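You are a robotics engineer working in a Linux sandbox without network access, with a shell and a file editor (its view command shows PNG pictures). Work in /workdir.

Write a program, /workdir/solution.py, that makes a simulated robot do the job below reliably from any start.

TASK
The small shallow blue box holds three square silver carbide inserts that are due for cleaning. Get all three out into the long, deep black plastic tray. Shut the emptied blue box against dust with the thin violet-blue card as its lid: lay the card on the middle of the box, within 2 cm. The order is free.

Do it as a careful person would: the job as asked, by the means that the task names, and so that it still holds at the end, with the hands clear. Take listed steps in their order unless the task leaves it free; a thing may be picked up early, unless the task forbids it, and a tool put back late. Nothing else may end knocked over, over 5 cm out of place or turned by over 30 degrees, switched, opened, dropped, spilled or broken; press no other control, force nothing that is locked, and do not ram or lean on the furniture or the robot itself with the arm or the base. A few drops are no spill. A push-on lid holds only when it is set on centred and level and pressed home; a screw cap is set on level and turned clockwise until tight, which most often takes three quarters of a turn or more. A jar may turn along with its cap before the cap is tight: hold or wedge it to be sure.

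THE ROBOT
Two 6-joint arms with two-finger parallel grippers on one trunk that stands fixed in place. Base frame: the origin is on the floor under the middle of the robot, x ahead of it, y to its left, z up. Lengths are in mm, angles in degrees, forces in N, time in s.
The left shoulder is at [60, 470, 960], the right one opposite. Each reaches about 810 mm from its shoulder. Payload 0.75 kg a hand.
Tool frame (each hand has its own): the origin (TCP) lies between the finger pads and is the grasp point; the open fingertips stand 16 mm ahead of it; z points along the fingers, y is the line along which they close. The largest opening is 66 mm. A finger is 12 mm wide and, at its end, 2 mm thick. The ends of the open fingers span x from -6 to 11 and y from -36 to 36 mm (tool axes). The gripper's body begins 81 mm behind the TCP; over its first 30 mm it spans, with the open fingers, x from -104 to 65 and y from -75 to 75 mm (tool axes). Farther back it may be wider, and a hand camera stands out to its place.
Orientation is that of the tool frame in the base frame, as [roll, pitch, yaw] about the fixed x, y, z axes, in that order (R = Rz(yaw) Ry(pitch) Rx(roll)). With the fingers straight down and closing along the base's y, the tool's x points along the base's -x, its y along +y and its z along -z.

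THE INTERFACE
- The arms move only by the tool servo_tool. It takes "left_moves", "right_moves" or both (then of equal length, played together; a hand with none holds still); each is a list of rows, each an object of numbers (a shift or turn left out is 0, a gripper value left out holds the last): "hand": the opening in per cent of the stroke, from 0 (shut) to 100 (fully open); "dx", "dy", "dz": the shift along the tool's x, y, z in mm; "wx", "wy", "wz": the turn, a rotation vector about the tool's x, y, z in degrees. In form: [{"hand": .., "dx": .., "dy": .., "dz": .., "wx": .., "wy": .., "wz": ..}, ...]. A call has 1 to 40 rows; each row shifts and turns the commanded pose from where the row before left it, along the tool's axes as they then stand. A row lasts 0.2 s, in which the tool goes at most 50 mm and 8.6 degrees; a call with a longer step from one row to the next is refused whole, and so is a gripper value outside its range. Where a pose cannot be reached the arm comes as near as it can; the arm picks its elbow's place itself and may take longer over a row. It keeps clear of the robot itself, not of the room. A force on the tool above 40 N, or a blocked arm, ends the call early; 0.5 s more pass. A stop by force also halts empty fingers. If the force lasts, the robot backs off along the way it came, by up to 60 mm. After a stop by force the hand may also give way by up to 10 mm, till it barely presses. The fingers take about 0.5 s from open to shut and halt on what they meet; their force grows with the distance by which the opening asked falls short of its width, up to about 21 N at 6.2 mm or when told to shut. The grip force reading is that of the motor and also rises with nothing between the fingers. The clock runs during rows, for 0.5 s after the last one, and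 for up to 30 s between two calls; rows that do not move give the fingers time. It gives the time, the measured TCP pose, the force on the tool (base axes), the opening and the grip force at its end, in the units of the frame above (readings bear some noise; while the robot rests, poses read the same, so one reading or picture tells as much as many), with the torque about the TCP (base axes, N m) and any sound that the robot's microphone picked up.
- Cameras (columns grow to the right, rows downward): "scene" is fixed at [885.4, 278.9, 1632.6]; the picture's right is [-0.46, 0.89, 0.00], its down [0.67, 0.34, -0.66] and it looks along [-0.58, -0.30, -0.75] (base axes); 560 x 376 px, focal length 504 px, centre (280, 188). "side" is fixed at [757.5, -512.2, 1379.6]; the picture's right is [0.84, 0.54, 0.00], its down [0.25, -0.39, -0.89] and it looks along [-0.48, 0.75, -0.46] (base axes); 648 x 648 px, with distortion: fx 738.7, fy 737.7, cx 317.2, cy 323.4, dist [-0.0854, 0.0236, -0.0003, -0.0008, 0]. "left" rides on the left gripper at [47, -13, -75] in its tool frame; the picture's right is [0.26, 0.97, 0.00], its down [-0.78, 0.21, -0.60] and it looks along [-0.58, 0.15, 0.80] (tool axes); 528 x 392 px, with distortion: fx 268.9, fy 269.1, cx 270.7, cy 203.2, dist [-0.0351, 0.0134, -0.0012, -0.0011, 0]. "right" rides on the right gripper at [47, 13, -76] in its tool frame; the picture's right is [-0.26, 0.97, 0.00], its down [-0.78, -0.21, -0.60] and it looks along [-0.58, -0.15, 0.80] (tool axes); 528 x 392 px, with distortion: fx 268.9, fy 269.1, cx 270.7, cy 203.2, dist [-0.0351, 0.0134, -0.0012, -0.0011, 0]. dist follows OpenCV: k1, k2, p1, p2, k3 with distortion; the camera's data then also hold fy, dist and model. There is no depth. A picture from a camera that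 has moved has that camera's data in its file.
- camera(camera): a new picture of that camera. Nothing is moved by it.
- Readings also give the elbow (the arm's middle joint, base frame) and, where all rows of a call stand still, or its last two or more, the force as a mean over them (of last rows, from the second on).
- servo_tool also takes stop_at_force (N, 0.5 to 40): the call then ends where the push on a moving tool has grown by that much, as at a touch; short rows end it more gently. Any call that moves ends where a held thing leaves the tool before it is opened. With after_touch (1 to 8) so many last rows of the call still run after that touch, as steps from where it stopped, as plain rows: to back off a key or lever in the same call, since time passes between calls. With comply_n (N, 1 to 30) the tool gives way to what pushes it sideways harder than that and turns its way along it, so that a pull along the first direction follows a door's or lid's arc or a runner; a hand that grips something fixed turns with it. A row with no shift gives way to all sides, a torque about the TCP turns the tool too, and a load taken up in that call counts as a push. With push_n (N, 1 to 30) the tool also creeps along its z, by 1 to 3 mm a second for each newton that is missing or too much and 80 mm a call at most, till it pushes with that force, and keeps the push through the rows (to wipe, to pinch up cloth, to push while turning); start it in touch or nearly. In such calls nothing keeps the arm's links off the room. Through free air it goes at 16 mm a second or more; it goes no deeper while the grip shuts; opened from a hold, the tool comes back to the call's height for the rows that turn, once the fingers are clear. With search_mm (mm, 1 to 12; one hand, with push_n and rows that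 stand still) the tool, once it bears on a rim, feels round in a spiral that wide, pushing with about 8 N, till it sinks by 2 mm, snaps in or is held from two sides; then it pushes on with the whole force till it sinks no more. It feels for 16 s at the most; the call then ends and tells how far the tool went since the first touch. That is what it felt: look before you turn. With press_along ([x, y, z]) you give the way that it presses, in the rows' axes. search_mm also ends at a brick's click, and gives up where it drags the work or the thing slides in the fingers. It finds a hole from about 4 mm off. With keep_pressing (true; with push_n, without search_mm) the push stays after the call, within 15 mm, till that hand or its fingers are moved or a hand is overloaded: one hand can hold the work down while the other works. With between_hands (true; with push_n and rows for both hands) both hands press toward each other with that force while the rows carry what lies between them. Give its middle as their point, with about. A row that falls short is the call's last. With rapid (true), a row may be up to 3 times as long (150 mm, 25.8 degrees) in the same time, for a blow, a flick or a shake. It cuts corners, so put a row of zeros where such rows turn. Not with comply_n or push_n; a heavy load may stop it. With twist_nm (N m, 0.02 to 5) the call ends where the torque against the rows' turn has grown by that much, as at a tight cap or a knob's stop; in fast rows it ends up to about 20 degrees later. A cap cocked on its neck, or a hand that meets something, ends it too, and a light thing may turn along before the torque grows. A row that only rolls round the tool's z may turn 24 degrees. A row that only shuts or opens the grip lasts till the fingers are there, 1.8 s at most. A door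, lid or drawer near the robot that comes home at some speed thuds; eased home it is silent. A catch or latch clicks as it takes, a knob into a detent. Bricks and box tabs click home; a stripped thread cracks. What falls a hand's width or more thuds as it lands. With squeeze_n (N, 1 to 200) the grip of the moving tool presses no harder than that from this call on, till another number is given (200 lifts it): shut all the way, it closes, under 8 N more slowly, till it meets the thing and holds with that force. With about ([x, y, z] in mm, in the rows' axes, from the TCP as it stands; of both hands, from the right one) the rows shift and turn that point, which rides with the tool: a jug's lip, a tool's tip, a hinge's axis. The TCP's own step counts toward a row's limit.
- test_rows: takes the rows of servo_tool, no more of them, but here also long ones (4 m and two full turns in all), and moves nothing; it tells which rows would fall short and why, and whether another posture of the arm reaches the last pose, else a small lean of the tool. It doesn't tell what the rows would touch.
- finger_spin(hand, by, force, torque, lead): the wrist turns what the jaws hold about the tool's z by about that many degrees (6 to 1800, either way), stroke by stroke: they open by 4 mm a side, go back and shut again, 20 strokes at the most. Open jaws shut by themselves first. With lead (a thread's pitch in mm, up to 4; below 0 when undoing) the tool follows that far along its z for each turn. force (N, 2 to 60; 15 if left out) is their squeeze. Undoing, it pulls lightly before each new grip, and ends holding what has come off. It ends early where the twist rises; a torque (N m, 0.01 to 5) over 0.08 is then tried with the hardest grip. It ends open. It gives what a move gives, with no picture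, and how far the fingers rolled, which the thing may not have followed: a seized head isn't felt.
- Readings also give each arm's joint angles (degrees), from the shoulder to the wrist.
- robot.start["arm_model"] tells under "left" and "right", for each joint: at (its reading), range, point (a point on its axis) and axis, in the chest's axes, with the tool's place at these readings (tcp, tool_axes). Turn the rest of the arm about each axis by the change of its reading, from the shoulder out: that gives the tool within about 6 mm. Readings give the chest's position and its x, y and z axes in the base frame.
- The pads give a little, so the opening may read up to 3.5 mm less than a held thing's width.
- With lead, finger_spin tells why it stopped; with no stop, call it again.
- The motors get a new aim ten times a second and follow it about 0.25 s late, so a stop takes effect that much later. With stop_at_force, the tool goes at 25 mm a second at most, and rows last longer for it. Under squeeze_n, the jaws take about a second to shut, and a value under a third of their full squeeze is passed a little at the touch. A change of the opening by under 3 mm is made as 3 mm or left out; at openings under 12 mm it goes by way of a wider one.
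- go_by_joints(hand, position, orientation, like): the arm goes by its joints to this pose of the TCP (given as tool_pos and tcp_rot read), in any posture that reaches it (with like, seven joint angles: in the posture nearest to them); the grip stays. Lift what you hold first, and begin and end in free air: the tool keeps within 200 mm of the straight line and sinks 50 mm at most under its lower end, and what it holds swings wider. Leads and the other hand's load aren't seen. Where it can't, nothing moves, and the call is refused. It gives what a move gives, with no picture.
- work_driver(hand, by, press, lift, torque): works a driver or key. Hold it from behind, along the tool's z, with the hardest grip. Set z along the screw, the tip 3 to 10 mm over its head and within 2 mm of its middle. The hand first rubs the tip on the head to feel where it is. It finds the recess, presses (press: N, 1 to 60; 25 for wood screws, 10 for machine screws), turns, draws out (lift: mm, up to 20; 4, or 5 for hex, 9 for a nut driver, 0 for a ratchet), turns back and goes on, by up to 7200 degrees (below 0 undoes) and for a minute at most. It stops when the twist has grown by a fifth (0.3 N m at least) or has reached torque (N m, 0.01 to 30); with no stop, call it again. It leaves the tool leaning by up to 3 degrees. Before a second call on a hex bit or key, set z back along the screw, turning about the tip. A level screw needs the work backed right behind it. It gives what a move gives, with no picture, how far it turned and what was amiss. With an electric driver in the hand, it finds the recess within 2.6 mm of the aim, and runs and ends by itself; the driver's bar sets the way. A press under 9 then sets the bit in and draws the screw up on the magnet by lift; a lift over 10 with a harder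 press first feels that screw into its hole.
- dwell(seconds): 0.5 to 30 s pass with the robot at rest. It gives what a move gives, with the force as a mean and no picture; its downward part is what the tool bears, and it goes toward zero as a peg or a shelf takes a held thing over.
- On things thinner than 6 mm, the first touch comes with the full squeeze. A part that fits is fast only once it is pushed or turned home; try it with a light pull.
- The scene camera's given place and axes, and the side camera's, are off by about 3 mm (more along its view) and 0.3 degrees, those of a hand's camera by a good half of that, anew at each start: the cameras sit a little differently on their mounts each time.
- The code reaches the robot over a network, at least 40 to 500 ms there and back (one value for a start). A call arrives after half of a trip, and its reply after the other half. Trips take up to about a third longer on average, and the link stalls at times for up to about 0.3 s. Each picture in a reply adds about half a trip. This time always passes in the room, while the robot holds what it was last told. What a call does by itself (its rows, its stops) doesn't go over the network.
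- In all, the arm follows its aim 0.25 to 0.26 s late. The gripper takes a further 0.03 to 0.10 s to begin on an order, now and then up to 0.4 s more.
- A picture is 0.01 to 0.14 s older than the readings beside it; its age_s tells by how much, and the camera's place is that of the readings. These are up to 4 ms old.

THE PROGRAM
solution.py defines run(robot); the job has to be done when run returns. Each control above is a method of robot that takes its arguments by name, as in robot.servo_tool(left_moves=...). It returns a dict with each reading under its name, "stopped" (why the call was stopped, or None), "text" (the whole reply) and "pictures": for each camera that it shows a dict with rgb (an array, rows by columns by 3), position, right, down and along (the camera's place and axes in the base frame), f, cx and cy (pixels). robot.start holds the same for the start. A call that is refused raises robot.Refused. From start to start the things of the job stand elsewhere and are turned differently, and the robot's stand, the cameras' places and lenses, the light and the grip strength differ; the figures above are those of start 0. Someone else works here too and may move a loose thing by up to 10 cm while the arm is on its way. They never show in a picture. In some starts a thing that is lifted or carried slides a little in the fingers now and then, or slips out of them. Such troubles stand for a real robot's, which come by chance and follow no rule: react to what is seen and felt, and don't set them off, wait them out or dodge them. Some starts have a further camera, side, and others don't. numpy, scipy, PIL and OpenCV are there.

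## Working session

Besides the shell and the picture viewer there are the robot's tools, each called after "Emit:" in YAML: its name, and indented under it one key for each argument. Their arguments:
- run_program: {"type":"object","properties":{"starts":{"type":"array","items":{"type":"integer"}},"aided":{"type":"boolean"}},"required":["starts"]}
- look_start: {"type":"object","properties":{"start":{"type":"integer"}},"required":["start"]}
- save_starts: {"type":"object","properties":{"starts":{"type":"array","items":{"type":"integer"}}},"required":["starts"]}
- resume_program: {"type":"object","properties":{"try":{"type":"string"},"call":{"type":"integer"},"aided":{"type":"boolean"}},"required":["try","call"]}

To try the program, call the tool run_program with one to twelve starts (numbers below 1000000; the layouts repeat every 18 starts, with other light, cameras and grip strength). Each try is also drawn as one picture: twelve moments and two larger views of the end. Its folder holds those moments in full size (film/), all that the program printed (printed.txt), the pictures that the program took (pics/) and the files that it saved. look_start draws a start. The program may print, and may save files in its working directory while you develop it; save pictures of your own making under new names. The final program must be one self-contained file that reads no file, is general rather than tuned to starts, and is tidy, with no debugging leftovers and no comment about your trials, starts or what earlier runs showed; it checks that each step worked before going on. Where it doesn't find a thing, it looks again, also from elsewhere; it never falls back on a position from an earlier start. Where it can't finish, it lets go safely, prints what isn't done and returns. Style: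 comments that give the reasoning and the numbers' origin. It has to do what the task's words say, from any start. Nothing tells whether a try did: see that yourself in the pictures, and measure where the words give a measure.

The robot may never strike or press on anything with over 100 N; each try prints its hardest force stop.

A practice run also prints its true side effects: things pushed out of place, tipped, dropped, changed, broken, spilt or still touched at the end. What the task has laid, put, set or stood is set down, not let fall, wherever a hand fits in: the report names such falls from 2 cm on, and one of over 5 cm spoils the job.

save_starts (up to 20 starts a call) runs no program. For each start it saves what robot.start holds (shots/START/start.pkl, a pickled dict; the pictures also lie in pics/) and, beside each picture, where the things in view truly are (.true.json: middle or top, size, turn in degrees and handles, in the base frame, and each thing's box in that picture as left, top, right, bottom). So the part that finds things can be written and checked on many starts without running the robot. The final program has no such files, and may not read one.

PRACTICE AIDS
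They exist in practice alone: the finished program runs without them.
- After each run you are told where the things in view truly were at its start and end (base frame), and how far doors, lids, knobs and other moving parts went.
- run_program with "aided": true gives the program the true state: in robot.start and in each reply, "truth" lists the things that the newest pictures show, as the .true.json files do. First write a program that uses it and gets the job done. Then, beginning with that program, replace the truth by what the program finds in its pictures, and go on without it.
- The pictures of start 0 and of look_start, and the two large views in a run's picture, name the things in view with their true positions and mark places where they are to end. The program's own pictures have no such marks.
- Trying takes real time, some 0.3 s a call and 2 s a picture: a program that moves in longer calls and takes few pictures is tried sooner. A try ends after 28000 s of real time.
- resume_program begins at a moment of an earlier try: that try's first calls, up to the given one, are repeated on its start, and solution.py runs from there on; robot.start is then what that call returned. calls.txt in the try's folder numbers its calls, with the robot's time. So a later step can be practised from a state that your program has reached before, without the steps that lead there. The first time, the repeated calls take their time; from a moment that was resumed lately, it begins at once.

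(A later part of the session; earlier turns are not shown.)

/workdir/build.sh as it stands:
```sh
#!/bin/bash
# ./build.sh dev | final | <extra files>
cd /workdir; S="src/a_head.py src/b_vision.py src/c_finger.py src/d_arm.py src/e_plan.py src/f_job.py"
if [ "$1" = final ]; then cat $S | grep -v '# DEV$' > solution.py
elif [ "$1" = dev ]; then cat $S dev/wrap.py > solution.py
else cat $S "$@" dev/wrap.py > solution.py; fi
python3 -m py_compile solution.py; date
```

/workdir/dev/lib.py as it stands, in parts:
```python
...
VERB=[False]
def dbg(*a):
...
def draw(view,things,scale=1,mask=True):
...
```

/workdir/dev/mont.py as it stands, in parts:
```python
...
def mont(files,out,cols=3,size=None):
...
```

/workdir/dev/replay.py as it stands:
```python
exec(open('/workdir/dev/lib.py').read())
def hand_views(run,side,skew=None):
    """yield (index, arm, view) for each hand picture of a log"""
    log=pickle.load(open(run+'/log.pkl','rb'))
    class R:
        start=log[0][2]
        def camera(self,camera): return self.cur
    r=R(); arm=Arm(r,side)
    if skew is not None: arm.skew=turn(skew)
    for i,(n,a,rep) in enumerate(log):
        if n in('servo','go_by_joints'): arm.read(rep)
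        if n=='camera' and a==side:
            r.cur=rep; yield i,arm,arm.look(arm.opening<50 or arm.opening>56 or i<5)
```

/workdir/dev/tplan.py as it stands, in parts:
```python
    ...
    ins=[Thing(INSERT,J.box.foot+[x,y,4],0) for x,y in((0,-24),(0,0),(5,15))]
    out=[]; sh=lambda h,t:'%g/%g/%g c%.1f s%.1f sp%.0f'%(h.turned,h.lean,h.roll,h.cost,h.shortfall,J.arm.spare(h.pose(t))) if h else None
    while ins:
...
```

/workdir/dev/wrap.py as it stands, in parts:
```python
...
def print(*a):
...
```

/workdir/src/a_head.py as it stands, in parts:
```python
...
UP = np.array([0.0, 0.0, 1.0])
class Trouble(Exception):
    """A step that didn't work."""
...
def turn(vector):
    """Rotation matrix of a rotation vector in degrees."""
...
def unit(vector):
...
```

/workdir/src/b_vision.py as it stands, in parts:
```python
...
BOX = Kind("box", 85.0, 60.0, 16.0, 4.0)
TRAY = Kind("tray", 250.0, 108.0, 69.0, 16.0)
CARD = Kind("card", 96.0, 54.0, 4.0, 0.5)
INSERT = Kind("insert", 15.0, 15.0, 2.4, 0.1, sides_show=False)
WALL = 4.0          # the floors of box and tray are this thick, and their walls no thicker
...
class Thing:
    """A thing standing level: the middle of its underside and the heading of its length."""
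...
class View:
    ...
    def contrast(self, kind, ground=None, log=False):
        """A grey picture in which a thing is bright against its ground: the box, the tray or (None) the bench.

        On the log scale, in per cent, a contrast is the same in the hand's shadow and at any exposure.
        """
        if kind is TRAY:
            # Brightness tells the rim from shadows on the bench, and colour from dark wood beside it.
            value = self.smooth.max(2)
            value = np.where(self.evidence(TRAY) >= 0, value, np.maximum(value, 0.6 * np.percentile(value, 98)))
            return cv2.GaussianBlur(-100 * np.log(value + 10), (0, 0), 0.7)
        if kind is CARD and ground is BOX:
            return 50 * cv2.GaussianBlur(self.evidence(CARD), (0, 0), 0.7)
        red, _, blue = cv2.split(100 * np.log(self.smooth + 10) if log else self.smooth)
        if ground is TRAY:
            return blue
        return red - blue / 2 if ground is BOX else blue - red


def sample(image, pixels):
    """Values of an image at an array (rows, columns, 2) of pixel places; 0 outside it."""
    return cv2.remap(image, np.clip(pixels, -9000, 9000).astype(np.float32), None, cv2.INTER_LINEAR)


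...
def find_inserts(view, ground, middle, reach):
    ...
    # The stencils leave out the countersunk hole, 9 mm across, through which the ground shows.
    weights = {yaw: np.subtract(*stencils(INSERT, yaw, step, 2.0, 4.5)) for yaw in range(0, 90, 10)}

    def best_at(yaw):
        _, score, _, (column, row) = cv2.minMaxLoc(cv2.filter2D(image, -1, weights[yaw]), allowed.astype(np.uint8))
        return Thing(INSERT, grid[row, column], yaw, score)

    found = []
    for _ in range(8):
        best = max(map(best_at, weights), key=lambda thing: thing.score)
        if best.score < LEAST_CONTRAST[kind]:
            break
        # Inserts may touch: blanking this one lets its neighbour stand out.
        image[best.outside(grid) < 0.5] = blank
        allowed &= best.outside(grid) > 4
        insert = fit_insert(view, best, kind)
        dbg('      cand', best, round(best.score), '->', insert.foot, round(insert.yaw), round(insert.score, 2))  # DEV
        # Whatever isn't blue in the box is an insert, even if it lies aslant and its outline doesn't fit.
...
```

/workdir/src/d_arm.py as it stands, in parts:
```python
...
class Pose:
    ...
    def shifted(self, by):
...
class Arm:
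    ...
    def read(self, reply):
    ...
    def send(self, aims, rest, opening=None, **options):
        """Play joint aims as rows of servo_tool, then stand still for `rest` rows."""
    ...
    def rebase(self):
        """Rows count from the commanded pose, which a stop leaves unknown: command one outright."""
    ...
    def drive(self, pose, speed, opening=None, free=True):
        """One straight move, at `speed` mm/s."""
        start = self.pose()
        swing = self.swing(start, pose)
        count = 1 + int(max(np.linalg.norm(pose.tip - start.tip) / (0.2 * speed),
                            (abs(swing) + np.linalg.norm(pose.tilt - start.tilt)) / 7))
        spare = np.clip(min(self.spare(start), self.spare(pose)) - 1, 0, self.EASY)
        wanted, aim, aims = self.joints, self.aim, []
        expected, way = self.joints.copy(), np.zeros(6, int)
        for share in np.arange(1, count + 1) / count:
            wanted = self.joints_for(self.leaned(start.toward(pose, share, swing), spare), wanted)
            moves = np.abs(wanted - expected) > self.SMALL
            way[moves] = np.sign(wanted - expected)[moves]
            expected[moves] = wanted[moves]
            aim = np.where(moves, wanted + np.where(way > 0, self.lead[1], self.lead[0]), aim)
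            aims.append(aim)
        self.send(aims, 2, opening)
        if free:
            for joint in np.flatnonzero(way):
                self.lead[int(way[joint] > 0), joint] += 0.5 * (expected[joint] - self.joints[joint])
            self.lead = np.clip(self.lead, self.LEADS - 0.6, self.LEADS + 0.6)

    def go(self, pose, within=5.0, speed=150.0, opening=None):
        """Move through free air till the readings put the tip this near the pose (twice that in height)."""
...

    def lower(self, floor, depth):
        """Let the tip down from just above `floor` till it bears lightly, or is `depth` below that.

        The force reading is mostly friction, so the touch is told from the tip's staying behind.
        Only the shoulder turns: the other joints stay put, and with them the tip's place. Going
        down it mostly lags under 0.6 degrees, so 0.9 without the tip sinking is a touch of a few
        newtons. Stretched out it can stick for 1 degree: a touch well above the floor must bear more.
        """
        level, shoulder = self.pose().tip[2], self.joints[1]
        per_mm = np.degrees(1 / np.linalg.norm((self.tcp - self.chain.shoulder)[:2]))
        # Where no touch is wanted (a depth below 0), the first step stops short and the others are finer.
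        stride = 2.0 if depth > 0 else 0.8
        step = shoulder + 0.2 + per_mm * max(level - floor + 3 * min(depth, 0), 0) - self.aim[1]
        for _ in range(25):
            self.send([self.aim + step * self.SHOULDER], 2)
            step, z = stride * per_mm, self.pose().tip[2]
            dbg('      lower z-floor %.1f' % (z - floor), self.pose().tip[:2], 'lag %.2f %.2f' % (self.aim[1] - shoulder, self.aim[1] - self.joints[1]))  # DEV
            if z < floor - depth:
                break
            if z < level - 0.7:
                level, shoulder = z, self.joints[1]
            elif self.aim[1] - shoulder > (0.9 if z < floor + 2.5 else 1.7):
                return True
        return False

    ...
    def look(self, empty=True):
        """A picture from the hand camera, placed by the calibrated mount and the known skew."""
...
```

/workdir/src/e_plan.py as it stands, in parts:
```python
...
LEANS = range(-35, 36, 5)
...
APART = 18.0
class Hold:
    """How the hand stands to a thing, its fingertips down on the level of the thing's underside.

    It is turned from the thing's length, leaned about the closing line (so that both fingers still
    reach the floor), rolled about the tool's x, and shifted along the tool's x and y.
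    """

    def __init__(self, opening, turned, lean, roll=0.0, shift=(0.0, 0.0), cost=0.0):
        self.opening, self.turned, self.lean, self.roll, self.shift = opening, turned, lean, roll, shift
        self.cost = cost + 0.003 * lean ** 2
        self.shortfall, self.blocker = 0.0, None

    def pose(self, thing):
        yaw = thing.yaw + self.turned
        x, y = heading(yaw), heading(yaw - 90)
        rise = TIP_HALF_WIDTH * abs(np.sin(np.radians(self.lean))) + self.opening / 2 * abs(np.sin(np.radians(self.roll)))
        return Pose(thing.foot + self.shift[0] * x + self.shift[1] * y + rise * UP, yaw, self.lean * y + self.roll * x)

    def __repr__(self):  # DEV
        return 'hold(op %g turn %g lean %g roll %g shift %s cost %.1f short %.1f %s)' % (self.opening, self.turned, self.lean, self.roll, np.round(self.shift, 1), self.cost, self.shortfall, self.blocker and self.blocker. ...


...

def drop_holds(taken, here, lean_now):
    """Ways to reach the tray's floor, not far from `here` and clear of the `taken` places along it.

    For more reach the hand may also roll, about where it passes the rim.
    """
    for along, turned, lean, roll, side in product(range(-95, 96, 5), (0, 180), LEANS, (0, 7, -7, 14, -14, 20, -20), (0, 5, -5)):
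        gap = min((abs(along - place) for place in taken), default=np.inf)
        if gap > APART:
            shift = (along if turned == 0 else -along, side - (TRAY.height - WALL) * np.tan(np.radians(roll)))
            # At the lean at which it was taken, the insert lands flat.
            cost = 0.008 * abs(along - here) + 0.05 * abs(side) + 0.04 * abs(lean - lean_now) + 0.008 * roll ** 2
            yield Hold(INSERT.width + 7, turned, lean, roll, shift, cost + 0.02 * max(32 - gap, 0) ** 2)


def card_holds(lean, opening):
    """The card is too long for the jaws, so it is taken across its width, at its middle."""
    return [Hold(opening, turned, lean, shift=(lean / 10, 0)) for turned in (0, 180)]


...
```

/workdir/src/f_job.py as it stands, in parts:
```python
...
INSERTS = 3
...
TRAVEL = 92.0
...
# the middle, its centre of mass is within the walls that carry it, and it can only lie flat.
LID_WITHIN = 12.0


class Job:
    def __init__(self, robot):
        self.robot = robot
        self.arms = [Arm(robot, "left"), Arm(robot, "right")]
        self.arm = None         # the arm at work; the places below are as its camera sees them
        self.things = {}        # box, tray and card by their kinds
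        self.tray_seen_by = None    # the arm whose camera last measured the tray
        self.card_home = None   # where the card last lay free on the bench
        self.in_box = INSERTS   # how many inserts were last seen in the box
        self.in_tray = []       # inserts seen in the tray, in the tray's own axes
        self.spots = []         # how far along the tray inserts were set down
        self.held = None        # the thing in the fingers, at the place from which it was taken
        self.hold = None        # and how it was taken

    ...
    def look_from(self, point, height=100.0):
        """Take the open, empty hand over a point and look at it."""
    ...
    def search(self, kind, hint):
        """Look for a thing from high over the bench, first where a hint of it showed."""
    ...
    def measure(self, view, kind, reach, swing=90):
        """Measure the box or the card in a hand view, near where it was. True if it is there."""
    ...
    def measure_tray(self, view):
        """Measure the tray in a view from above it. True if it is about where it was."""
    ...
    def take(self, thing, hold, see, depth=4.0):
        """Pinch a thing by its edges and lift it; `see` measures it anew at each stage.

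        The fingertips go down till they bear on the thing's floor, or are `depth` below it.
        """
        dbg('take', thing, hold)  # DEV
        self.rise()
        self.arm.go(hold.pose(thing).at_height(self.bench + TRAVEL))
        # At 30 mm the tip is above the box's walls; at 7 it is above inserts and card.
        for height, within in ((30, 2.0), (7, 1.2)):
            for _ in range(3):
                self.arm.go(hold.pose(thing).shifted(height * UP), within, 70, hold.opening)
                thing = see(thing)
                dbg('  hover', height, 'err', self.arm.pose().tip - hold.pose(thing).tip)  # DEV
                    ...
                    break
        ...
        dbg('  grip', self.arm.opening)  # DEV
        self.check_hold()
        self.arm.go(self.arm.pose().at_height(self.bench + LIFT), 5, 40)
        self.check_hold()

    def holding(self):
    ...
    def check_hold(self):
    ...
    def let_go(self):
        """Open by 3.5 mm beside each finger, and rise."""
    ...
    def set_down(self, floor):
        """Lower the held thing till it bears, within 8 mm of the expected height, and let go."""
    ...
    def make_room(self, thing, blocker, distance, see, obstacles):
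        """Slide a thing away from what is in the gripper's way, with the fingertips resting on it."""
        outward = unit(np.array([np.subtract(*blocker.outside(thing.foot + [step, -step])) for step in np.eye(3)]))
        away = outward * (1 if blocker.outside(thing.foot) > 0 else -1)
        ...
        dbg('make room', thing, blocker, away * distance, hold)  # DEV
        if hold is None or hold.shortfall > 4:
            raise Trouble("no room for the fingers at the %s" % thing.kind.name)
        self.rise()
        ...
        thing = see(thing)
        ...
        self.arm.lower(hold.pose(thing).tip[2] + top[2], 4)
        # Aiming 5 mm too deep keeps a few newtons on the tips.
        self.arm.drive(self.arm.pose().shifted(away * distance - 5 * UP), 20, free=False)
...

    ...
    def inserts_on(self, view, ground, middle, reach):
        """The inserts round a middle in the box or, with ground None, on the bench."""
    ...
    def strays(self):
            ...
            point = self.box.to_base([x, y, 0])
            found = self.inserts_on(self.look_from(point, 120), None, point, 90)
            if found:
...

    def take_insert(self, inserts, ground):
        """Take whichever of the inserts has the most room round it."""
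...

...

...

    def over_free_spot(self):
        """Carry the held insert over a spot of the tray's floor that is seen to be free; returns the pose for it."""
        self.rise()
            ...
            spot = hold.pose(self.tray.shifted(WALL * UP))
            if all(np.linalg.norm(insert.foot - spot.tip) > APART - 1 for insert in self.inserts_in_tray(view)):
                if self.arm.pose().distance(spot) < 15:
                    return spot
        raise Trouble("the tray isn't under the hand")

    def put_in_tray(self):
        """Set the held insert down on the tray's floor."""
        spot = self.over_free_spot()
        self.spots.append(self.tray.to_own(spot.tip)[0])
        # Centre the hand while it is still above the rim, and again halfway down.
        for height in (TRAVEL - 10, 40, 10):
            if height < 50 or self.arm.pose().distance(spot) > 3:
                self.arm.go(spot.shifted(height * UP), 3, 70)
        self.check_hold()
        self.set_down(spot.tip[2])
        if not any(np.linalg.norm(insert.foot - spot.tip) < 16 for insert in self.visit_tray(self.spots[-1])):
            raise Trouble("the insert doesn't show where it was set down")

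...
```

```bash
cd /workdir && python3 - <<'E'
p='src/d_arm.py'; s=open(p).read()
s=s.replace('''        self.send(aims, 2, opening)
        if free:
''','''        self.send(aims, 2, opening)
        # Friction explains no lag of 2 degrees beyond the leads: then the robot has changed its commanded pose.
        if np.any(np.abs(self.aim - self.joints - self.LEADS.mean(0)) > 2 + np.ptp(self.LEADS, axis=0) / 2):
            dbg('   DESYNC', self.aim - self.joints)  # DEV
            self.rebase()
        elif free:
''')
s=s.replace('''    def lower(self, floor, depth):''','''    def ease(self):
        """Take the load off the tip after a touch; friction keeps the shoulder where it is."""
        self.send([self.aim + min(self.joints[1] + 0.3 - self.aim[1], 0) * self.SHOULDER], 2)

    def lower(self, floor, depth):''')
open(p,'w').write(s)

p='src/e_plan.py'; s=open(p).read()
s=s.replace('''    reach the floor), rolled about the tool's x, and shifted along the tool's x and y.
    """

    def __init__(self, opening, turned, lean, roll=0.0, shift=(0.0, 0.0), cost=0.0):
        self.opening, self.turned, self.lean, self.roll, self.shift = opening, turned, lean, roll, shift
        self.cost = cost + 0.003 * lean ** 2
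''','''    reach the floor), rolled about the tool's x, shifted along the tool's x and y, and perhaps raised.
    """

    def __init__(self, opening, turned, lean, roll=0.0, shift=(0.0, 0.0), cost=0.0, raised=0.0):
        self.opening, self.turned, self.lean, self.roll, self.shift = opening, turned, lean, roll, shift
        self.raised, self.cost = raised, cost + 0.003 * lean ** 2
''')
s=s.replace("self.shift[1] * y + rise * UP, yaw,","self.shift[1] * y + (rise + self.raised) * UP, yaw,")
s=s.replace("shift %s cost %.1f short %.1f %s)' % (self.opening, self.turned, self.lean, self.roll, np.round(self.shift, 1),","shift %s up %g cost %.1f short %.1f %s)' % (self.opening, self.turned, self.lean, self.roll, np.round(self.shift, 1), self.raised,")
a=s.index('def drop_holds'); b=s.index('def card_holds')
s=s[:a]+'''def drop_holds(taken, here, lean_now):
    """Ways to reach the tray's floor, not far from `here` and clear of the `taken` places along it.

    For more reach the hand may also roll, about where it passes the rim. Where it doesn't fit in
    even so, it stops 8 mm above the floor.
    """
    rolls = (0, 7, -7, 14, -14, 20, -20)
    for along, turned, lean, roll, side, raised in product(range(-95, 96, 5), (0, 180), LEANS, rolls, (0, 5, -5), (0, 8)):
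        gap = min((abs(along - place) for place in taken), default=np.inf)
        if gap > APART:
            shift = (along if turned == 0 else -along, side - (TRAY.height - WALL) * np.tan(np.radians(roll)))
            # At the lean at which it was taken, the insert lands flat.
            cost = 0.008 * abs(along - here) + 0.05 * abs(side) + 0.04 * abs(lean - lean_now) + 0.008 * roll ** 2
            yield Hold(INSERT.width + 7, turned, lean, roll, shift, cost + 0.02 * max(32 - gap, 0) ** 2 + 0.7 * raised, raised)


'''+s[b:]
open(p,'w').write(s)

p='src/f_job.py'; s=open(p).read()
s=s.replace('''        self.check_hold()
        self.let_go()

    def make_room''','''        self.arm.ease()
        self.check_hold()
        self.let_go()

    def make_room''')
s=s.replace('''is seen to be free; returns the pose for it."""''','''is seen to be free; returns the hold for it."""''')
s=s.replace('''                    return spot
        raise Trouble("the tray isn't under the hand")''','''                    return hold
        raise Trouble("the tray isn't under the hand")''')
s=s.replace('''        spot = self.over_free_spot()
''','''        hold = self.over_free_spot()
        spot = hold.pose(self.tray.shifted(WALL * UP))
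''')
s=s.replace('''        for height in (TRAVEL - 10, 40, 10):
''','''        for height in (TRAVEL - 10 - hold.raised, 40, 10):
''')
s=s.replace('''        self.set_down(spot.tip[2])
        if not any(np.linalg.norm(insert.foot - spot.tip) < 16 for''','''        if hold.raised:
            self.arm.lower(spot.tip[2], 0)
            self.let_go()
        else:
            self.set_down(spot.tip[2])
        if not any(np.linalg.norm((insert.foot - spot.tip)[:2]) < 16 for''')
s=s.replace("if all(np.linalg.norm(insert.foot - spot.tip) > APART - 1 for","if all(np.linalg.norm((insert.foot - spot.tip)[:2]) > APART - 1 for")
open(p,'w').write(s)
E
sed -i "s|'%g/%g/%g c%.1f s%.1f sp%.0f'%(h.turned,h.lean,h.roll,|'%g/%g/%g/%g c%.1f s%.1f sp%.0f'%(h.turned,h.lean,h.roll,h.raised,|" dev/tplan.py; python3 dev/tplan.py | sed -E 's/ (270|90)\/[^>]*>//g'
```

```text
0 l 180/20/14/0 c6.0 s0.4 sp23 | 0/-10/-20/0 c12.6 s0.0 sp18 | 180/20/20/8 c14.3 s0.0 sp19 | l 0/15/0/0 c0.9 s0.0 sp71 > 0/15/0/0 c1.4 s0.0 sp32 8.2s
1 l 180/5/0/0 c1.0 s0.0 sp43 | 180/10/7/0 c1.5 s0.0 sp43 | 180/10/14/0 c3.0 s0.0 sp34 | l 0/0/0/0 c0.3 s0.0 sp155 > 0/0/0/0 c0.0 s0.0 sp50 1.6s
2 r 0/0/0/0 c0.2 s0.0 sp95 | 0/0/0/0 c0.2 s0.0 sp72 | 0/0/0/0 c0.3 s0.0 sp47 | r 180/0/0/0 c0.1 s0.0 sp70 > 180/0/0/0 c0.0 s0.0 sp147 1.4s
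3 r 0/-20/7/0 c5.0 s0.0 sp39 | 0/-20/14/0 c7.1 s0.0 sp28 | 0/0/20/0 c8.0 s0.0 sp33 | l 0/20/0/0 c1.4 s0.0 sp123 > 0/20/0/0 c1.2 s0.0 sp42 5.8s
4 l 0/5/0/0 c1.0 s0.0 sp43 | 0/0/0/0 c1.0 s0.0 sp52 | 0/0/0/0 c1.2 s0.0 sp73 | l 0/10/0/0 c0.4 s0.0 sp225 > 180/10/0/0 c26.1 s6.0 sp16 1.1s
5 l 0/15/7/0 c2.3 s0.0 sp44 | 0/20/7/0 c2.9 s0.0 sp39 | 0/20/14/0 c5.4 s0.3 sp26 | l 0/-15/0/0 c107.1 s15.1 sp49 > 180/-15/0/0 c3.7 s0.0 sp27 2.4s
6 r 0/15/-7/0 c2.5 s0.0 sp34 | 0/20/-7/0 c3.4 s0.0 sp31 | 0/-5/-20/0 c7.1 s0.0 sp27 | l 0/20/0/0 c1.4 s0.0 sp69 > 0/20/0/0 c1.3 s0.0 sp42 3.2s
7 r 0/0/0/0 c0.4 s0.0 sp43 | 0/0/0/0 c0.9 s0.0 sp65 | 0/5/-7/0 c1.0 s0.0 sp43 | l 0/20/0/0 c1.4 s0.0 sp179 > 0/20/0/0 c2.1 s0.0 sp29 1.2s
8 r 180/0/0/0 c0.8 s0.0 sp45 | 180/5/0/0 c1.3 s0.0 sp39 | 180/10/-7/0 c1.5 s0.0 sp42 | l 0/-10/0/0 c0.4 s0.0 sp146 > 180/-10/0/0 c31.4 s7.3 sp34 1.4s
9 l 180/15/7/0 c2.3 s0.0 sp39 | 180/20/7/0 c2.7 s0.0 sp37 | 180/-5/14/0 c5.8 s0.0 sp22 | l 0/5/0/0 c0.3 s0.0 sp108 > 0/5/0/0 c0.5 s0.0 sp36 2.4s
10 r 0/15/-7/0 c2.4 s0.0 sp34 | 0/20/-7/0 c3.4 s0.0 sp31 | 0/-5/-20/0 c7.0 s0.0 sp27 | l 0/20/0/0 c1.3 s0.0 sp141 > 0/20/0/0 c1.2 s0.0 sp42 3.1s
11 r 0/15/-7/0 c2.5 s0.0 sp34 | 0/20/-7/0 c3.4 s0.0 sp31 | 0/-5/-20/0 c7.1 s0.0 sp27 | l 0/20/0/0 c1.3 s0.0 sp188 > 0/20/0/0 c1.2 s0.0 sp42 3.0s
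12 r 0/0/-7/0 c1.2 s0.0 sp41 | 0/10/-7/0 c1.7 s0.0 sp43 | 0/15/-7/0 c2.4 s0.0 sp37 | l 0/30/0/0 c2.9 s0.0 sp44 > 0/30/0/0 c3.2 s0.0 sp32 1.6s
13 l 180/10/7/0 c2.1 s0.0 sp36 | 180/15/7/0 c2.5 s0.0 sp34 | 180/15/7/0 c5.1 s0.0 sp17 | l 0/10/0/0 c0.4 s0.0 sp149 > 0/10/0/0 c0.3 s0.0 sp50 2.2s
14 l 180/5/0/0 c1.1 s0.0 sp45 | 180/0/0/0 c1.2 s0.0 sp55 | 180/5/7/0 c1.3 s0.0 sp40 | l 0/0/0/0 c0.2 s0.0 sp238 > 0/0/0/0 c0.0 s0.0 sp49 1.3s
15 l 180/15/7/0 c2.3 s0.0 sp39 | 180/20/7/0 c2.7 s0.0 sp37 | 180/-5/14/0 c5.9 s0.0 sp22 | l 0/5/0/0 c0.3 s0.0 sp63 > 0/5/0/0 c0.5 s0.0 sp36 2.4s
16 r 0/20/-14/0 c6.8 s0.4 sp18 | 0/25/-14/8 c16.1 s0.0 sp15 | 0/10/-20/0 c16.6 s2.8 sp15 | l 0/25/0/0 c2.1 s0.0 sp46 > 0/25/0/0 c3.4 s0.0 sp24 7.7s
17 r 180/10/-7/0 c2.0 s0.0 sp33 | 180/20/-7/0 c2.6 s0.0 sp39 | 180/15/-7/0 c6.2 s0.0 sp15 | l 0/15/0/0 c0.9 s0.0 sp71 > 0/15/0/0 c93.9 s14.0 sp27 2.6s
```

```bash
cd /workdir && python3 - <<'E'
p='src/b_vision.py'; s=open(p).read()
old=s[s.index("        red, _, blue = cv2.split(100"):s.index("def sample(")]
new='''        on_bench = kind is INSERT and ground is None
        red, _, blue = cv2.split(100 * np.log(self.smooth + 10) if log or on_bench else self.smooth)
        if on_bench:
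            # Silver has no colour, unlike the bench and the box that it may lie against.
            return -np.abs(blue - red)
        if ground is TRAY:
            return blue
        return red - blue / 2 if ground is BOX else blue - red


'''
s=s.replace(old,new); open(p,'w').write(s)
E
cat > dev/ts.py <<'E'
exec(open('/workdir/dev/replay.py').read())
import re,os
# ts.py run side idx... : stray finding on logged views, with the last logged box/tray/skew
run,side=sys.argv[1:3]; idx=list(map(int,sys.argv[3:])); VERB[0]=True
f=run+'/dbg.txt' if os.path.exists(run+'/dbg.txt') else run+'/printed.txt'
L=open(f).read().split('\n'); ims=[]
log=pickle.load(open(run+'/log.pkl','rb'))
class R:
    start=log[0][2]
    def camera(self,camera): return self.cur
r=R(); J=Job(r); arm=J.arm=J.arms[side=='right']
for i,(n,a,rep) in enumerate(log):
    for l in L:
        if l.startswith('[%d]'%(i-1)):
            m=re.search(r'(fit|tray|survey) (box|tray|card) at \(([^)]*)\), turned (\S+) \S+(?: \[(.*)\])?',l)
            if m:
                k={'box':BOX,'tray':TRAY,'card':CARD}[m[2]]; J.things[k]=Thing(k,eval(m[3]),float(m[4]))
                if m[5]: arm.skew=turn([float(x) for x in m[5].split()]); arm.levelled=True
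    if n in('servo','go_by_joints'): arm.read(rep)
    if n=='camera' and a==side and (i in idx or i<12):
        r.cur=rep; v=arm.look()
        if i in idx:
            print('--',i); found=J.inserts_on(v,None,J.box.foot,120); im=draw(v,found,2)
            c=np.clip(255+3*v.contrast(INSERT,None,True),0,255).astype(np.uint8); ims+= [im,cv2.cvtColor(cv2.resize(c,None,fx=2,fy=2),cv2.COLOR_GRAY2BGR)]
mont(ims[:8],'/tmp/m.png',4,(392,528))
E
python3 dev/ts.py runs/011_start0 left 124 127 130 132; python3 dev/ts.py runs/010_start11 right 106 108
```

```text
-- 124
        scale 0.94
      cand insert at (487.9, 32.1, 880.5), turned 70.0 11 -> [487.3  32.1 880.5] 72 0.68
        scale 1.00
      cand insert at (367.2, 21.6, 880.5), turned 0.0 10 -> [367.2  21.6 880.5] 0 0.0
        scale 1.00
      cand insert at (367.2, 36.6, 880.5), turned 0.0 10 -> [367.2  36.6 880.5] 0 0.0
-- 130
        scale 0.93
      cand insert at (487.9, 31.4, 880.5), turned 70.0 16 -> [487.6  31.6 880.5] 71 0.94
        scale 1.00
      cand insert at (371.7, 53.9, 880.5), turned 80.0 11 -> [371.7  53.9 880.5] 80 0.0
        scale 1.00
      cand insert at (356.7, 56.1, 880.5), turned 80.0 12 -> [356.7  56.1 880.5] 80 0.0
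        scale 1.00
      cand insert at (341.7, 58.4, 880.5), turned 80.0 12 -> [341.7  58.4 880.5] 80 0.0
-- 132
        scale 0.93
      cand insert at (487.9, 32.1, 880.5), turned 70.0 15 -> [487.6  32.3 880.5] 71 0.83
        scale 1.00
      cand insert at (368.7, 37.4, 880.5), turned 0.0 9 -> [368.7  37.4 880.5] 0 0.0
        scale 1.00
      cand insert at (353.7, 39.6, 880.5), turned 80.0 10 -> [353.7  39.6 880.5] 80 0.0
        scale 1.00
      cand insert at (338.7, 42.6, 880.5), turned 80.0 10 -> [338.7  42.6 880.5] 80 0.0
-- 106
        scale 1.12
      cand insert at (425.2, 0.2, 879.5), turned 20.0 15 -> [424.8  -0.2 879.5] 26 0.88
-- 108
        scale 1.10
      cand insert at (422.2, 3.2, 879.5), turned 20.0 17 -> [421.6   3.  879.5] 27 0.85
        scale 1.00
      cand insert at (317.2, -4.3, 879.5), turned 10.0 10 -> [317.2  -4.3 879.5] 10 0.0
        scale 1.00
      cand insert at (302.2, -7.3, 879.5), turned 10.0 12 -> [302.2  -7.3 879.5] 10 0.0
```

```bash
cd /workdir && python3 - <<'E'
p='src/b_vision.py'; s=open(p).read()
s=s.replace("    for _ in range(8):\n        best = max(map(best_at, weights)","    for _ in range(12):\n        best = max(map(best_at, weights)")
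open(p,'w').write(s)
p='src/f_job.py'; s=open(p).read()
old=s[s.index("            found = self.inserts_on(self.look_from(point, 120)"):s.index("    def take_insert")]
new='''            for insert in self.inserts_on(self.look_from(point, 120), None, point, 90):
                # The room round it is judged best from one and the same picture.
                view = self.look_from(insert.foot)
                self.measure_tray(view)
                self.measure(view, BOX, 15, 6)
                found = self.inserts_on(view, None, insert.foot, 30)
                if found:
                    return found
        return []

'''
s=s.replace(old,new)
s=s.replace('''        outward = unit(np.array([np.subtract''','''        if thing.kind is BOX:
            distance = min(distance, BOX_PLAY - self.box_slid)
        outward = unit(np.array([np.subtract''')
s=s.replace("        if hold is None or hold.shortfall > 4:\n","        if hold is None or hold.shortfall > 4 or distance < 3:\n")
s=s.replace('''        # Aiming 5 mm too deep''','''        self.box_slid += distance * (thing.kind is BOX)
        # Aiming 5 mm too deep''')
s=s.replace('''LID_WITHIN = 12.0
''','''LID_WITHIN = 12.0
# The box may be slid this far in all to make room: nothing may end 50 mm out of place.
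BOX_PLAY = 40.0
''')
s=s.replace('''        self.in_box = INSERTS   #''','''        self.box_slid = 0.0     # how far the box has been slid
        self.in_box = INSERTS   #''')
open(p,'w').write(s)
E
./build.sh dev/inject.py
```

```text
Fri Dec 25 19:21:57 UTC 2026
```

Emit:
run_program:
  starts: [1,3,7,8,9,16]

```text
start 1: the program ran to its end; ended at 451 s after 316 calls; force stops 0; side effects: none; picture: runs/012_start1/film.png
truly, at the start (base frame, mm): carbide insert middle [340.0, 6.0, 885.0], turned -90.0 degrees; green wet grinder trough middle [460.0, 30.0, 914.0], turned 0.0 degrees; carbide insert middle [345.0, 45.0, 885.0], turned -90.0 degrees; carbide insert middle [340.0, 30.0, 885.0], turned -90.0 degrees; diamond hone card middle [415.0, 254.0, 882.0], turned -90.0 degrees; insert tray middle [340.0, 30.0, 888.0], turned -90.0 degrees; beech blank middle [374.0, -230.0, 900.0], turned -85.0 degrees; wax tin lid middle [504.0, -250.0, 916.0], turned -90.0 degrees; wax tin middle [504.0, -250.0, 899.0], turned -90.0 degrees; polishing block middle [584.0, 140.0, 896.0], turned -5.0 degrees; sanding block middle [584.0, -150.0, 895.0], turned -5.0 degrees; walnut panel middle [609.0, 10.0, 889.0], turned -90.0 degrees; worn carbide insert middle [579.0, 470.0, 954.0], turned -108.0 degrees; star wrench middle [690.0, 260.0, 889.0], turned -90.0 degrees; helical cutterhead middle [579.0, 480.0, 923.0], turned -90.0 degrees
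truly, at the end (base frame, mm): carbide insert middle [467.0, 83.0, 885.0], turned -92.0 degrees; green wet grinder trough middle [460.0, 30.0, 914.0], turned 0.0 degrees; carbide insert middle [458.0, 115.0, 885.0], turned -1.0 degrees; carbide insert middle [378.0, 47.0, 881.0], turned -90.0 degrees; diamond hone card middle [325.0, 28.0, 898.0], turned -90.0 degrees; insert tray middle [325.0, 23.0, 888.0], turned -90.0 degrees; beech blank middle [374.0, -230.0, 900.0], turned -85.0 degrees; wax tin lid middle [504.0, -250.0, 916.0], turned -90.0 degrees; worn carbide insert middle [579.0, 470.0, 954.0], turned -108.0 degrees; wax tin middle [504.0, -250.0, 899.0], turned -90.0 degrees; helical cutterhead middle [579.0, 480.0, 923.0], turned -90.0 degrees; wooden mallet middle [494.0, -410.0, 910.0], turned 2.0 degrees; cutterhead cradle middle [579.0, 470.0, 903.0], turned -90.0 degrees
[27]    SOUND 27 ['heard: thud']
[27] Trying again: the insert isn't in the fingers
[49]    SOUND 49 ['heard: thud']
[49] Trying again: the insert isn't in the fingers
[70] Trying again: the insert isn't in the fingers
[97] Trying again: the insert isn't in the fingers
[188] Trying again: the insert is no longer under the hand
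[210] Trying again: the insert is no longer under the hand
[232] Trying again: the insert is no longer under the hand
[316] Not done: only 2 of the 3 inserts were seen in the tray

start 3: the program ran to its end; ended at 724 s after 513 calls; force stops 0; side effects: none; picture: runs/012_start3/film.png
truly, at the start (base frame, mm): carbide insert middle [390.0, -44.0, 885.0], turned -90.0 degrees; green wet grinder trough middle [518.0, -24.0, 914.0], turned 179.0 degrees; carbide insert middle [395.0, -5.0, 885.0], turned -90.0 degrees; carbide insert middle [390.0, -20.0, 885.0], turned -90.0 degrees; diamond hone card middle [455.0, 177.0, 882.0], turned -90.0 degrees; insert tray middle [390.0, -20.0, 888.0], turned -90.0 degrees; beech blank middle [424.0, -280.0, 900.0], turned -85.0 degrees; wax tin lid middle [554.0, -300.0, 916.0], turned -90.0 degrees; wax tin middle [554.0, -300.0, 899.0], turned -90.0 degrees; polishing block middle [634.0, 90.0, 896.0], turned -5.0 degrees; sanding block middle [634.0, -200.0, 895.0], turned -5.0 degrees
truly, at the end (base frame, mm): green wet grinder trough middle [517.0, -24.0, 914.0], turned 179.0 degrees; carbide insert middle [503.0, -19.0, 885.0], turned 127.0 degrees; diamond hone card middle [387.0, -26.0, 898.0], turned -90.0 degrees; insert tray middle [390.0, -24.0, 888.0], turned -90.0 degrees; beech blank middle [424.0, -280.0, 900.0], turned -85.0 degrees; wax tin lid middle [554.0, -300.0, 916.0], turned -90.0 degrees; wax tin middle [554.0, -300.0, 899.0], turned -90.0 degrees; worn carbide insert middle [629.0, 420.0, 954.0], turned -108.0 degrees; helical cutterhead middle [629.0, 430.0, 923.0], turned -90.0 degrees; wooden mallet middle [544.0, -460.0, 910.0], turned 2.0 degrees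; cutterhead cradle middle [629.0, 420.0, 903.0], turned -90.0 degrees
[52] Trying again: the insert isn't in the fingers
[77] Trying again: the insert isn't in the fingers
[97] Trying again: the insert isn't in the fingers
[124] Trying again: the insert is no longer under the hand
[147] Trying again: the insert is no longer under the hand
[172] Trying again: the insert is no longer under the hand
[200] Trying again: the insert is no longer under the hand
[227] Trying again: the insert is no longer under the hand
[253] Trying again: the insert is no longer under the hand
[280] Trying again: the insert is no longer under the hand
[309] Trying again: the insert is no longer under the hand
[337] Trying again: the insert is no longer under the hand
[364] Trying again: the insert is no longer under the hand
[389] Trying again: the insert is no longer under the hand
[414] Trying again: the insert is no longer under the hand
[513] The inserts lie in the tray and the card lies on the box.

start 7: the program ran to its end; ended at 795 s after 474 calls; force stops 0; side effects: none; picture: runs/012_start7/film.png
truly, at the start (base frame, mm): carbide insert middle [340.0, -94.0, 885.0], turned -90.0 degrees; green wet grinder trough middle [460.0, -70.0, 914.0], turned 0.0 degrees; carbide insert middle [345.0, -55.0, 885.0], turned -90.0 degrees; carbide insert middle [340.0, -70.0, 885.0], turned -90.0 degrees; diamond hone card middle [369.0, 154.0, 882.0], turned -90.0 degrees; insert tray middle [340.0, -70.0, 888.0], turned -90.0 degrees; beech blank middle [374.0, -330.0, 900.0], turned -85.0 degrees; polishing block middle [584.0, 40.0, 896.0], turned -5.0 degrees; wax tin lid middle [504.0, -350.0, 916.0], turned -90.0 degrees; wax tin middle [504.0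, -350.0, 899.0], turned -90.0 degrees; sanding block middle [584.0, -250.0, 895.0], turned -5.0 degrees; walnut panel middle [609.0, -90.0, 889.0], turned -90.0 degrees; worn carbide insert middle [579.0, 370.0, 954.0], turned -108.0 degrees; star wrench middle [690.0, 160.0, 889.0], turned -90.0 degrees
truly, at the end (base frame, mm): carbide insert middle [463.0, -119.0, 885.0], turned -91.0 degrees; green wet grinder trough middle [461.0, -70.0, 914.0], turned 0.0 degrees; carbide insert middle [378.0, -88.0, 883.0], turned -79.0 degrees; carbide insert middle [374.0, -102.0, 881.0], turned -91.0 degrees; diamond hone card middle [323.0, -42.0, 898.0], turned -95.0 degrees; insert tray middle [319.0, -75.0, 888.0], turned -94.0 degrees; beech blank middle [374.0, -330.0, 900.0], turned -85.0 degrees; wax tin lid middle [504.0, -350.0, 916.0], turned -90.0 degrees; wax tin middle [504.0, -350.0, 899.0], turned -90.0 degrees; worn carbide insert middle [579.0, 370.0, 954.0], turned -108.0 degrees; helical cutterhead middle [579.0, 380.0, 923.0], turned -90.0 degrees; wooden mallet middle [494.0, -510.0, 910.0], turned 2.0 degrees; cutterhead cradle middle [579.0, 370.0, 903.0], turned -90.0 degrees; sanding block middle [584.0, -250.0, 895.0], turned -5.0 degrees; beeswax puck middle [614.0, -370.0, 891.0], turned -90.0 degrees
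[26] Trying again: the insert isn't in the fingers
[45] Trying again: a move didn't finish: stopped in row 6 (right hand): the held thing left the tool; the commanded
[101]    SOUND 101 ['heard: thud']
[101] Trying again: the insert isn't in the fingers
[127] Trying again: a move didn't finish: stopped in row 5 (right hand): the held thing left the tool; the commanded
[153] Trying again: the insert isn't in the fingers
[180]    SOUND 180 ['heard: thud']
[180] Trying again: the insert isn't in the fingers
[197] Trying again: the insert is no longer under the hand
[213] Trying again: the insert is no longer under the hand
[229] Trying again: the insert is no longer under the hand
[249] Trying again: the insert is no longer under the hand
[265] Trying again: the insert is no longer under the hand
[282] Trying again: the insert is no longer under the hand
[298] Trying again: the insert is no longer under the hand
[314] Trying again: the insert is no longer under the hand
[331] Trying again: the insert is no longer under the hand
[347] Trying again: the insert is no longer under the hand
[363] Trying again: the insert is no longer under the hand
[379] Trying again: the insert is no longer under the hand
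[395] Trying again: the insert is no longer under the hand
[427] Trying again: a move didn't finish: stopped in row 10 (left hand): the held thing left the tool; the commanded
[445] Trying again: the card isn't in the fingers
[451] Trying again: the arm doesn't reach both the card and its place
[453] Trying again: the arm doesn't reach both the card and its place
[455] Trying again: the arm doesn't reach both the card and its place
[457] Trying again: the arm doesn't reach both the card and its place
[459] Trying again: the arm doesn't reach both the card and its place
[461] Trying again: the arm doesn't reach both the card and its place
[463] Trying again: the arm doesn't reach both the card and its place
[465] Trying again: the arm doesn't reach both the card and its place
[467] Trying again: the arm doesn't reach both the card and its place
[469] Trying again: the arm doesn't reach both the card and its place
[471] Trying again: the arm doesn't reach both the card and its place
[473] Trying again: the arm doesn't reach both the card and its place
[474] Not done: only 1 of the 3 inserts were seen in the tray
[474] Not done: the box isn't seen to be shut with the card

start 8: the program ran to its end; ended at 600 s after 369 calls; force stops 0; side effects: none; picture: runs/012_start8/film.png
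truly, at the start (base frame, mm): carbide insert middle [340.0, -44.0, 885.0], turned -90.0 degrees; green wet grinder trough middle [448.0, -39.0, 914.0], turned -177.0 degrees; carbide insert middle [345.0, -5.0, 885.0], turned -90.0 degrees; carbide insert middle [340.0, -20.0, 885.0], turned -90.0 degrees; diamond hone card middle [328.0, 175.0, 882.0], turned -90.0 degrees; insert tray middle [340.0, -20.0, 888.0], turned -90.0 degrees; beech blank middle [374.0, -280.0, 900.0], turned -85.0 degrees; wax tin lid middle [504.0, -300.0, 916.0], turned -90.0 degrees; wax tin middle [504.0, -300.0, 899.0], turned -90.0 degrees; polishing block middle [584.0, 90.0, 896.0], turned -5.0 degrees; sanding block middle [584.0, -200.0, 895.0], turned -5.0 degrees; walnut panel middle [609.0, -40.0, 889.0], turned -90.0 degrees
truly, at the end (base frame, mm): carbide insert middle [456.0, -71.0, 885.0], turned 95.0 degrees; green wet grinder trough middle [446.0, -40.0, 914.0], turned -177.0 degrees; carbide insert middle [449.0, -46.0, 885.0], turned -176.0 degrees; carbide insert middle [448.0, -114.0, 885.0], turned -178.0 degrees; diamond hone card middle [333.0, -52.0, 898.0], turned -88.0 degrees; insert tray middle [335.0, -47.0, 888.0], turned -88.0 degrees; beech blank middle [374.0, -280.0, 900.0], turned -85.0 degrees; wax tin lid middle [504.0, -300.0, 916.0], turned -90.0 degrees; wax tin middle [504.0, -300.0, 899.0], turned -90.0 degrees; wooden mallet middle [494.0, -460.0, 910.0], turned 2.0 degrees; helical cutterhead middle [579.0, 430.0, 923.0], turned -90.0 degrees; cutterhead cradle middle [579.0, 420.0, 903.0], turned -90.0 degrees; beeswax puck middle [614.0, -320.0, 891.0], turned -90.0 degrees; sanding block middle [584.0, -200.0, 895.0], turned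 -5.0 degrees
[35] Trying again: the insert isn't in the fingers
[54] Trying again: the insert isn't in the fingers
[77] Trying again: the insert isn't in the fingers
[101] Trying again: the insert isn't in the fingers
[191] Trying again: the insert isn't in the fingers
[209] Trying again: the insert isn't in the fingers
[228] Trying again: a move didn't finish: stopped in row 4 (right hand): the held thing left the tool; the commanded
[322] Trying again: the card is no longer under the hand
[369] The inserts lie in the tray and the card lies on the box.

start 9: the program ran to its end; ended at 664 s after 482 calls; force stops 0; side effects: none; picture: runs/012_start9/film.png
truly, at the start (base frame, mm): carbide insert middle [390.0, 6.0, 885.0], turned -90.0 degrees; green wet grinder trough middle [510.0, 30.0, 914.0], turned 0.0 degrees; carbide insert middle [395.0, 45.0, 885.0], turned -90.0 degrees; carbide insert middle [390.0, 30.0, 885.0], turned -90.0 degrees; diamond hone card middle [481.0, 255.0, 882.0], turned -90.0 degrees; insert tray middle [390.0, 30.0, 888.0], turned -90.0 degrees; beech blank middle [424.0, -230.0, 900.0], turned -85.0 degrees; wax tin lid middle [554.0, -250.0, 916.0], turned -90.0 degrees; wax tin middle [554.0, -250.0, 899.0], turned -90.0 degrees; sanding block middle [634.0, -150.0, 895.0], turned -5.0 degrees; polishing block middle [634.0, 140.0, 896.0], turned -5.0 degrees
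truly, at the end (base frame, mm): carbide insert middle [431.0, 16.0, 881.0], turned -89.0 degrees; green wet grinder trough middle [508.0, 30.0, 914.0], turned 1.0 degrees; carbide insert middle [511.0, 70.0, 885.0], turned -87.0 degrees; carbide insert middle [515.0, 94.0, 885.0], turned -86.0 degrees; diamond hone card middle [377.0, 28.0, 898.0], turned -92.0 degrees; insert tray middle [379.0, 29.0, 888.0], turned -91.0 degrees; beech blank middle [424.0, -230.0, 900.0], turned -85.0 degrees; wax tin lid middle [554.0, -250.0, 916.0], turned -90.0 degrees; wax tin middle [554.0, -250.0, 899.0], turned -90.0 degrees; wooden mallet middle [544.0, -410.0, 910.0], turned 2.0 degrees; helical cutterhead middle [629.0, 480.0, 923.0], turned -90.0 degrees
[25] Trying again: the insert isn't in the fingers
[74] Trying again: the insert isn't in the fingers
[99] Trying again: the insert isn't in the fingers
[155] Trying again: the insert is no longer under the hand
[186] Trying again: the insert is no longer under the hand
[204] Trying again: the insert is no longer under the hand
[225] Trying again: the insert is no longer under the hand
[245] Trying again: the insert is no longer under the hand
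[265] Trying again: the insert is no longer under the hand
[283] Trying again: the insert is no longer under the hand
[301] Trying again: the insert is no longer under the hand
[326] Trying again: the insert is no longer under the hand
[346] Trying again: the insert is no longer under the hand
[367] Trying again: the insert is no longer under the hand
[387] Trying again: the insert is no longer under the hand
[405] Trying again: the insert is no longer under the hand
[427] Trying again: the insert is no longer under the hand
[446] Trying again: the insert is no longer under the hand
[482] Not done: only 2 of the 3 inserts were seen in the tray

start 16: the program ran to its end; ended at 365 s after 224 calls; force stops 0; side effects: none; picture: runs/012_start16/film.png
truly, at the start (base frame, mm): carbide insert middle [440.0, -44.0, 885.0], turned -90.0 degrees; green wet grinder trough middle [560.0, -20.0, 914.0], turned 0.0 degrees; carbide insert middle [445.0, -5.0, 885.0], turned -90.0 degrees; carbide insert middle [440.0, -20.0, 885.0], turned -90.0 degrees; diamond hone card middle [553.0, 179.0, 882.0], turned -90.0 degrees; insert tray middle [440.0, -20.0, 888.0], turned -90.0 degrees; beech blank middle [474.0, -280.0, 900.0], turned -85.0 degrees; wax tin lid middle [604.0, -300.0, 916.0], turned -90.0 degrees
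truly, at the end (base frame, mm): green wet grinder trough middle [560.0, -20.0, 914.0], turned 0.0 degrees; carbide insert middle [496.0, -15.0, 881.0], turned -92.0 degrees; diamond hone card middle [440.0, -22.0, 898.0], turned -91.0 degrees; insert tray middle [443.0, -19.0, 888.0], turned -90.0 degrees; beech blank middle [474.0, -280.0, 900.0], turned -85.0 degrees; wax tin lid middle [604.0, -300.0, 916.0], turned -90.0 degrees; wax tin middle [604.0, -300.0, 899.0], turned -90.0 degrees
[27] Trying again: the insert isn't in the fingers
[55] Trying again: the insert isn't in the fingers
[80] Trying again: the insert isn't in the fingers
[102]    SOUND 102 ['heard: thud']
[102] Trying again: the insert isn't in the fingers
[224] The inserts lie in the tray and the card lies on the box.
```

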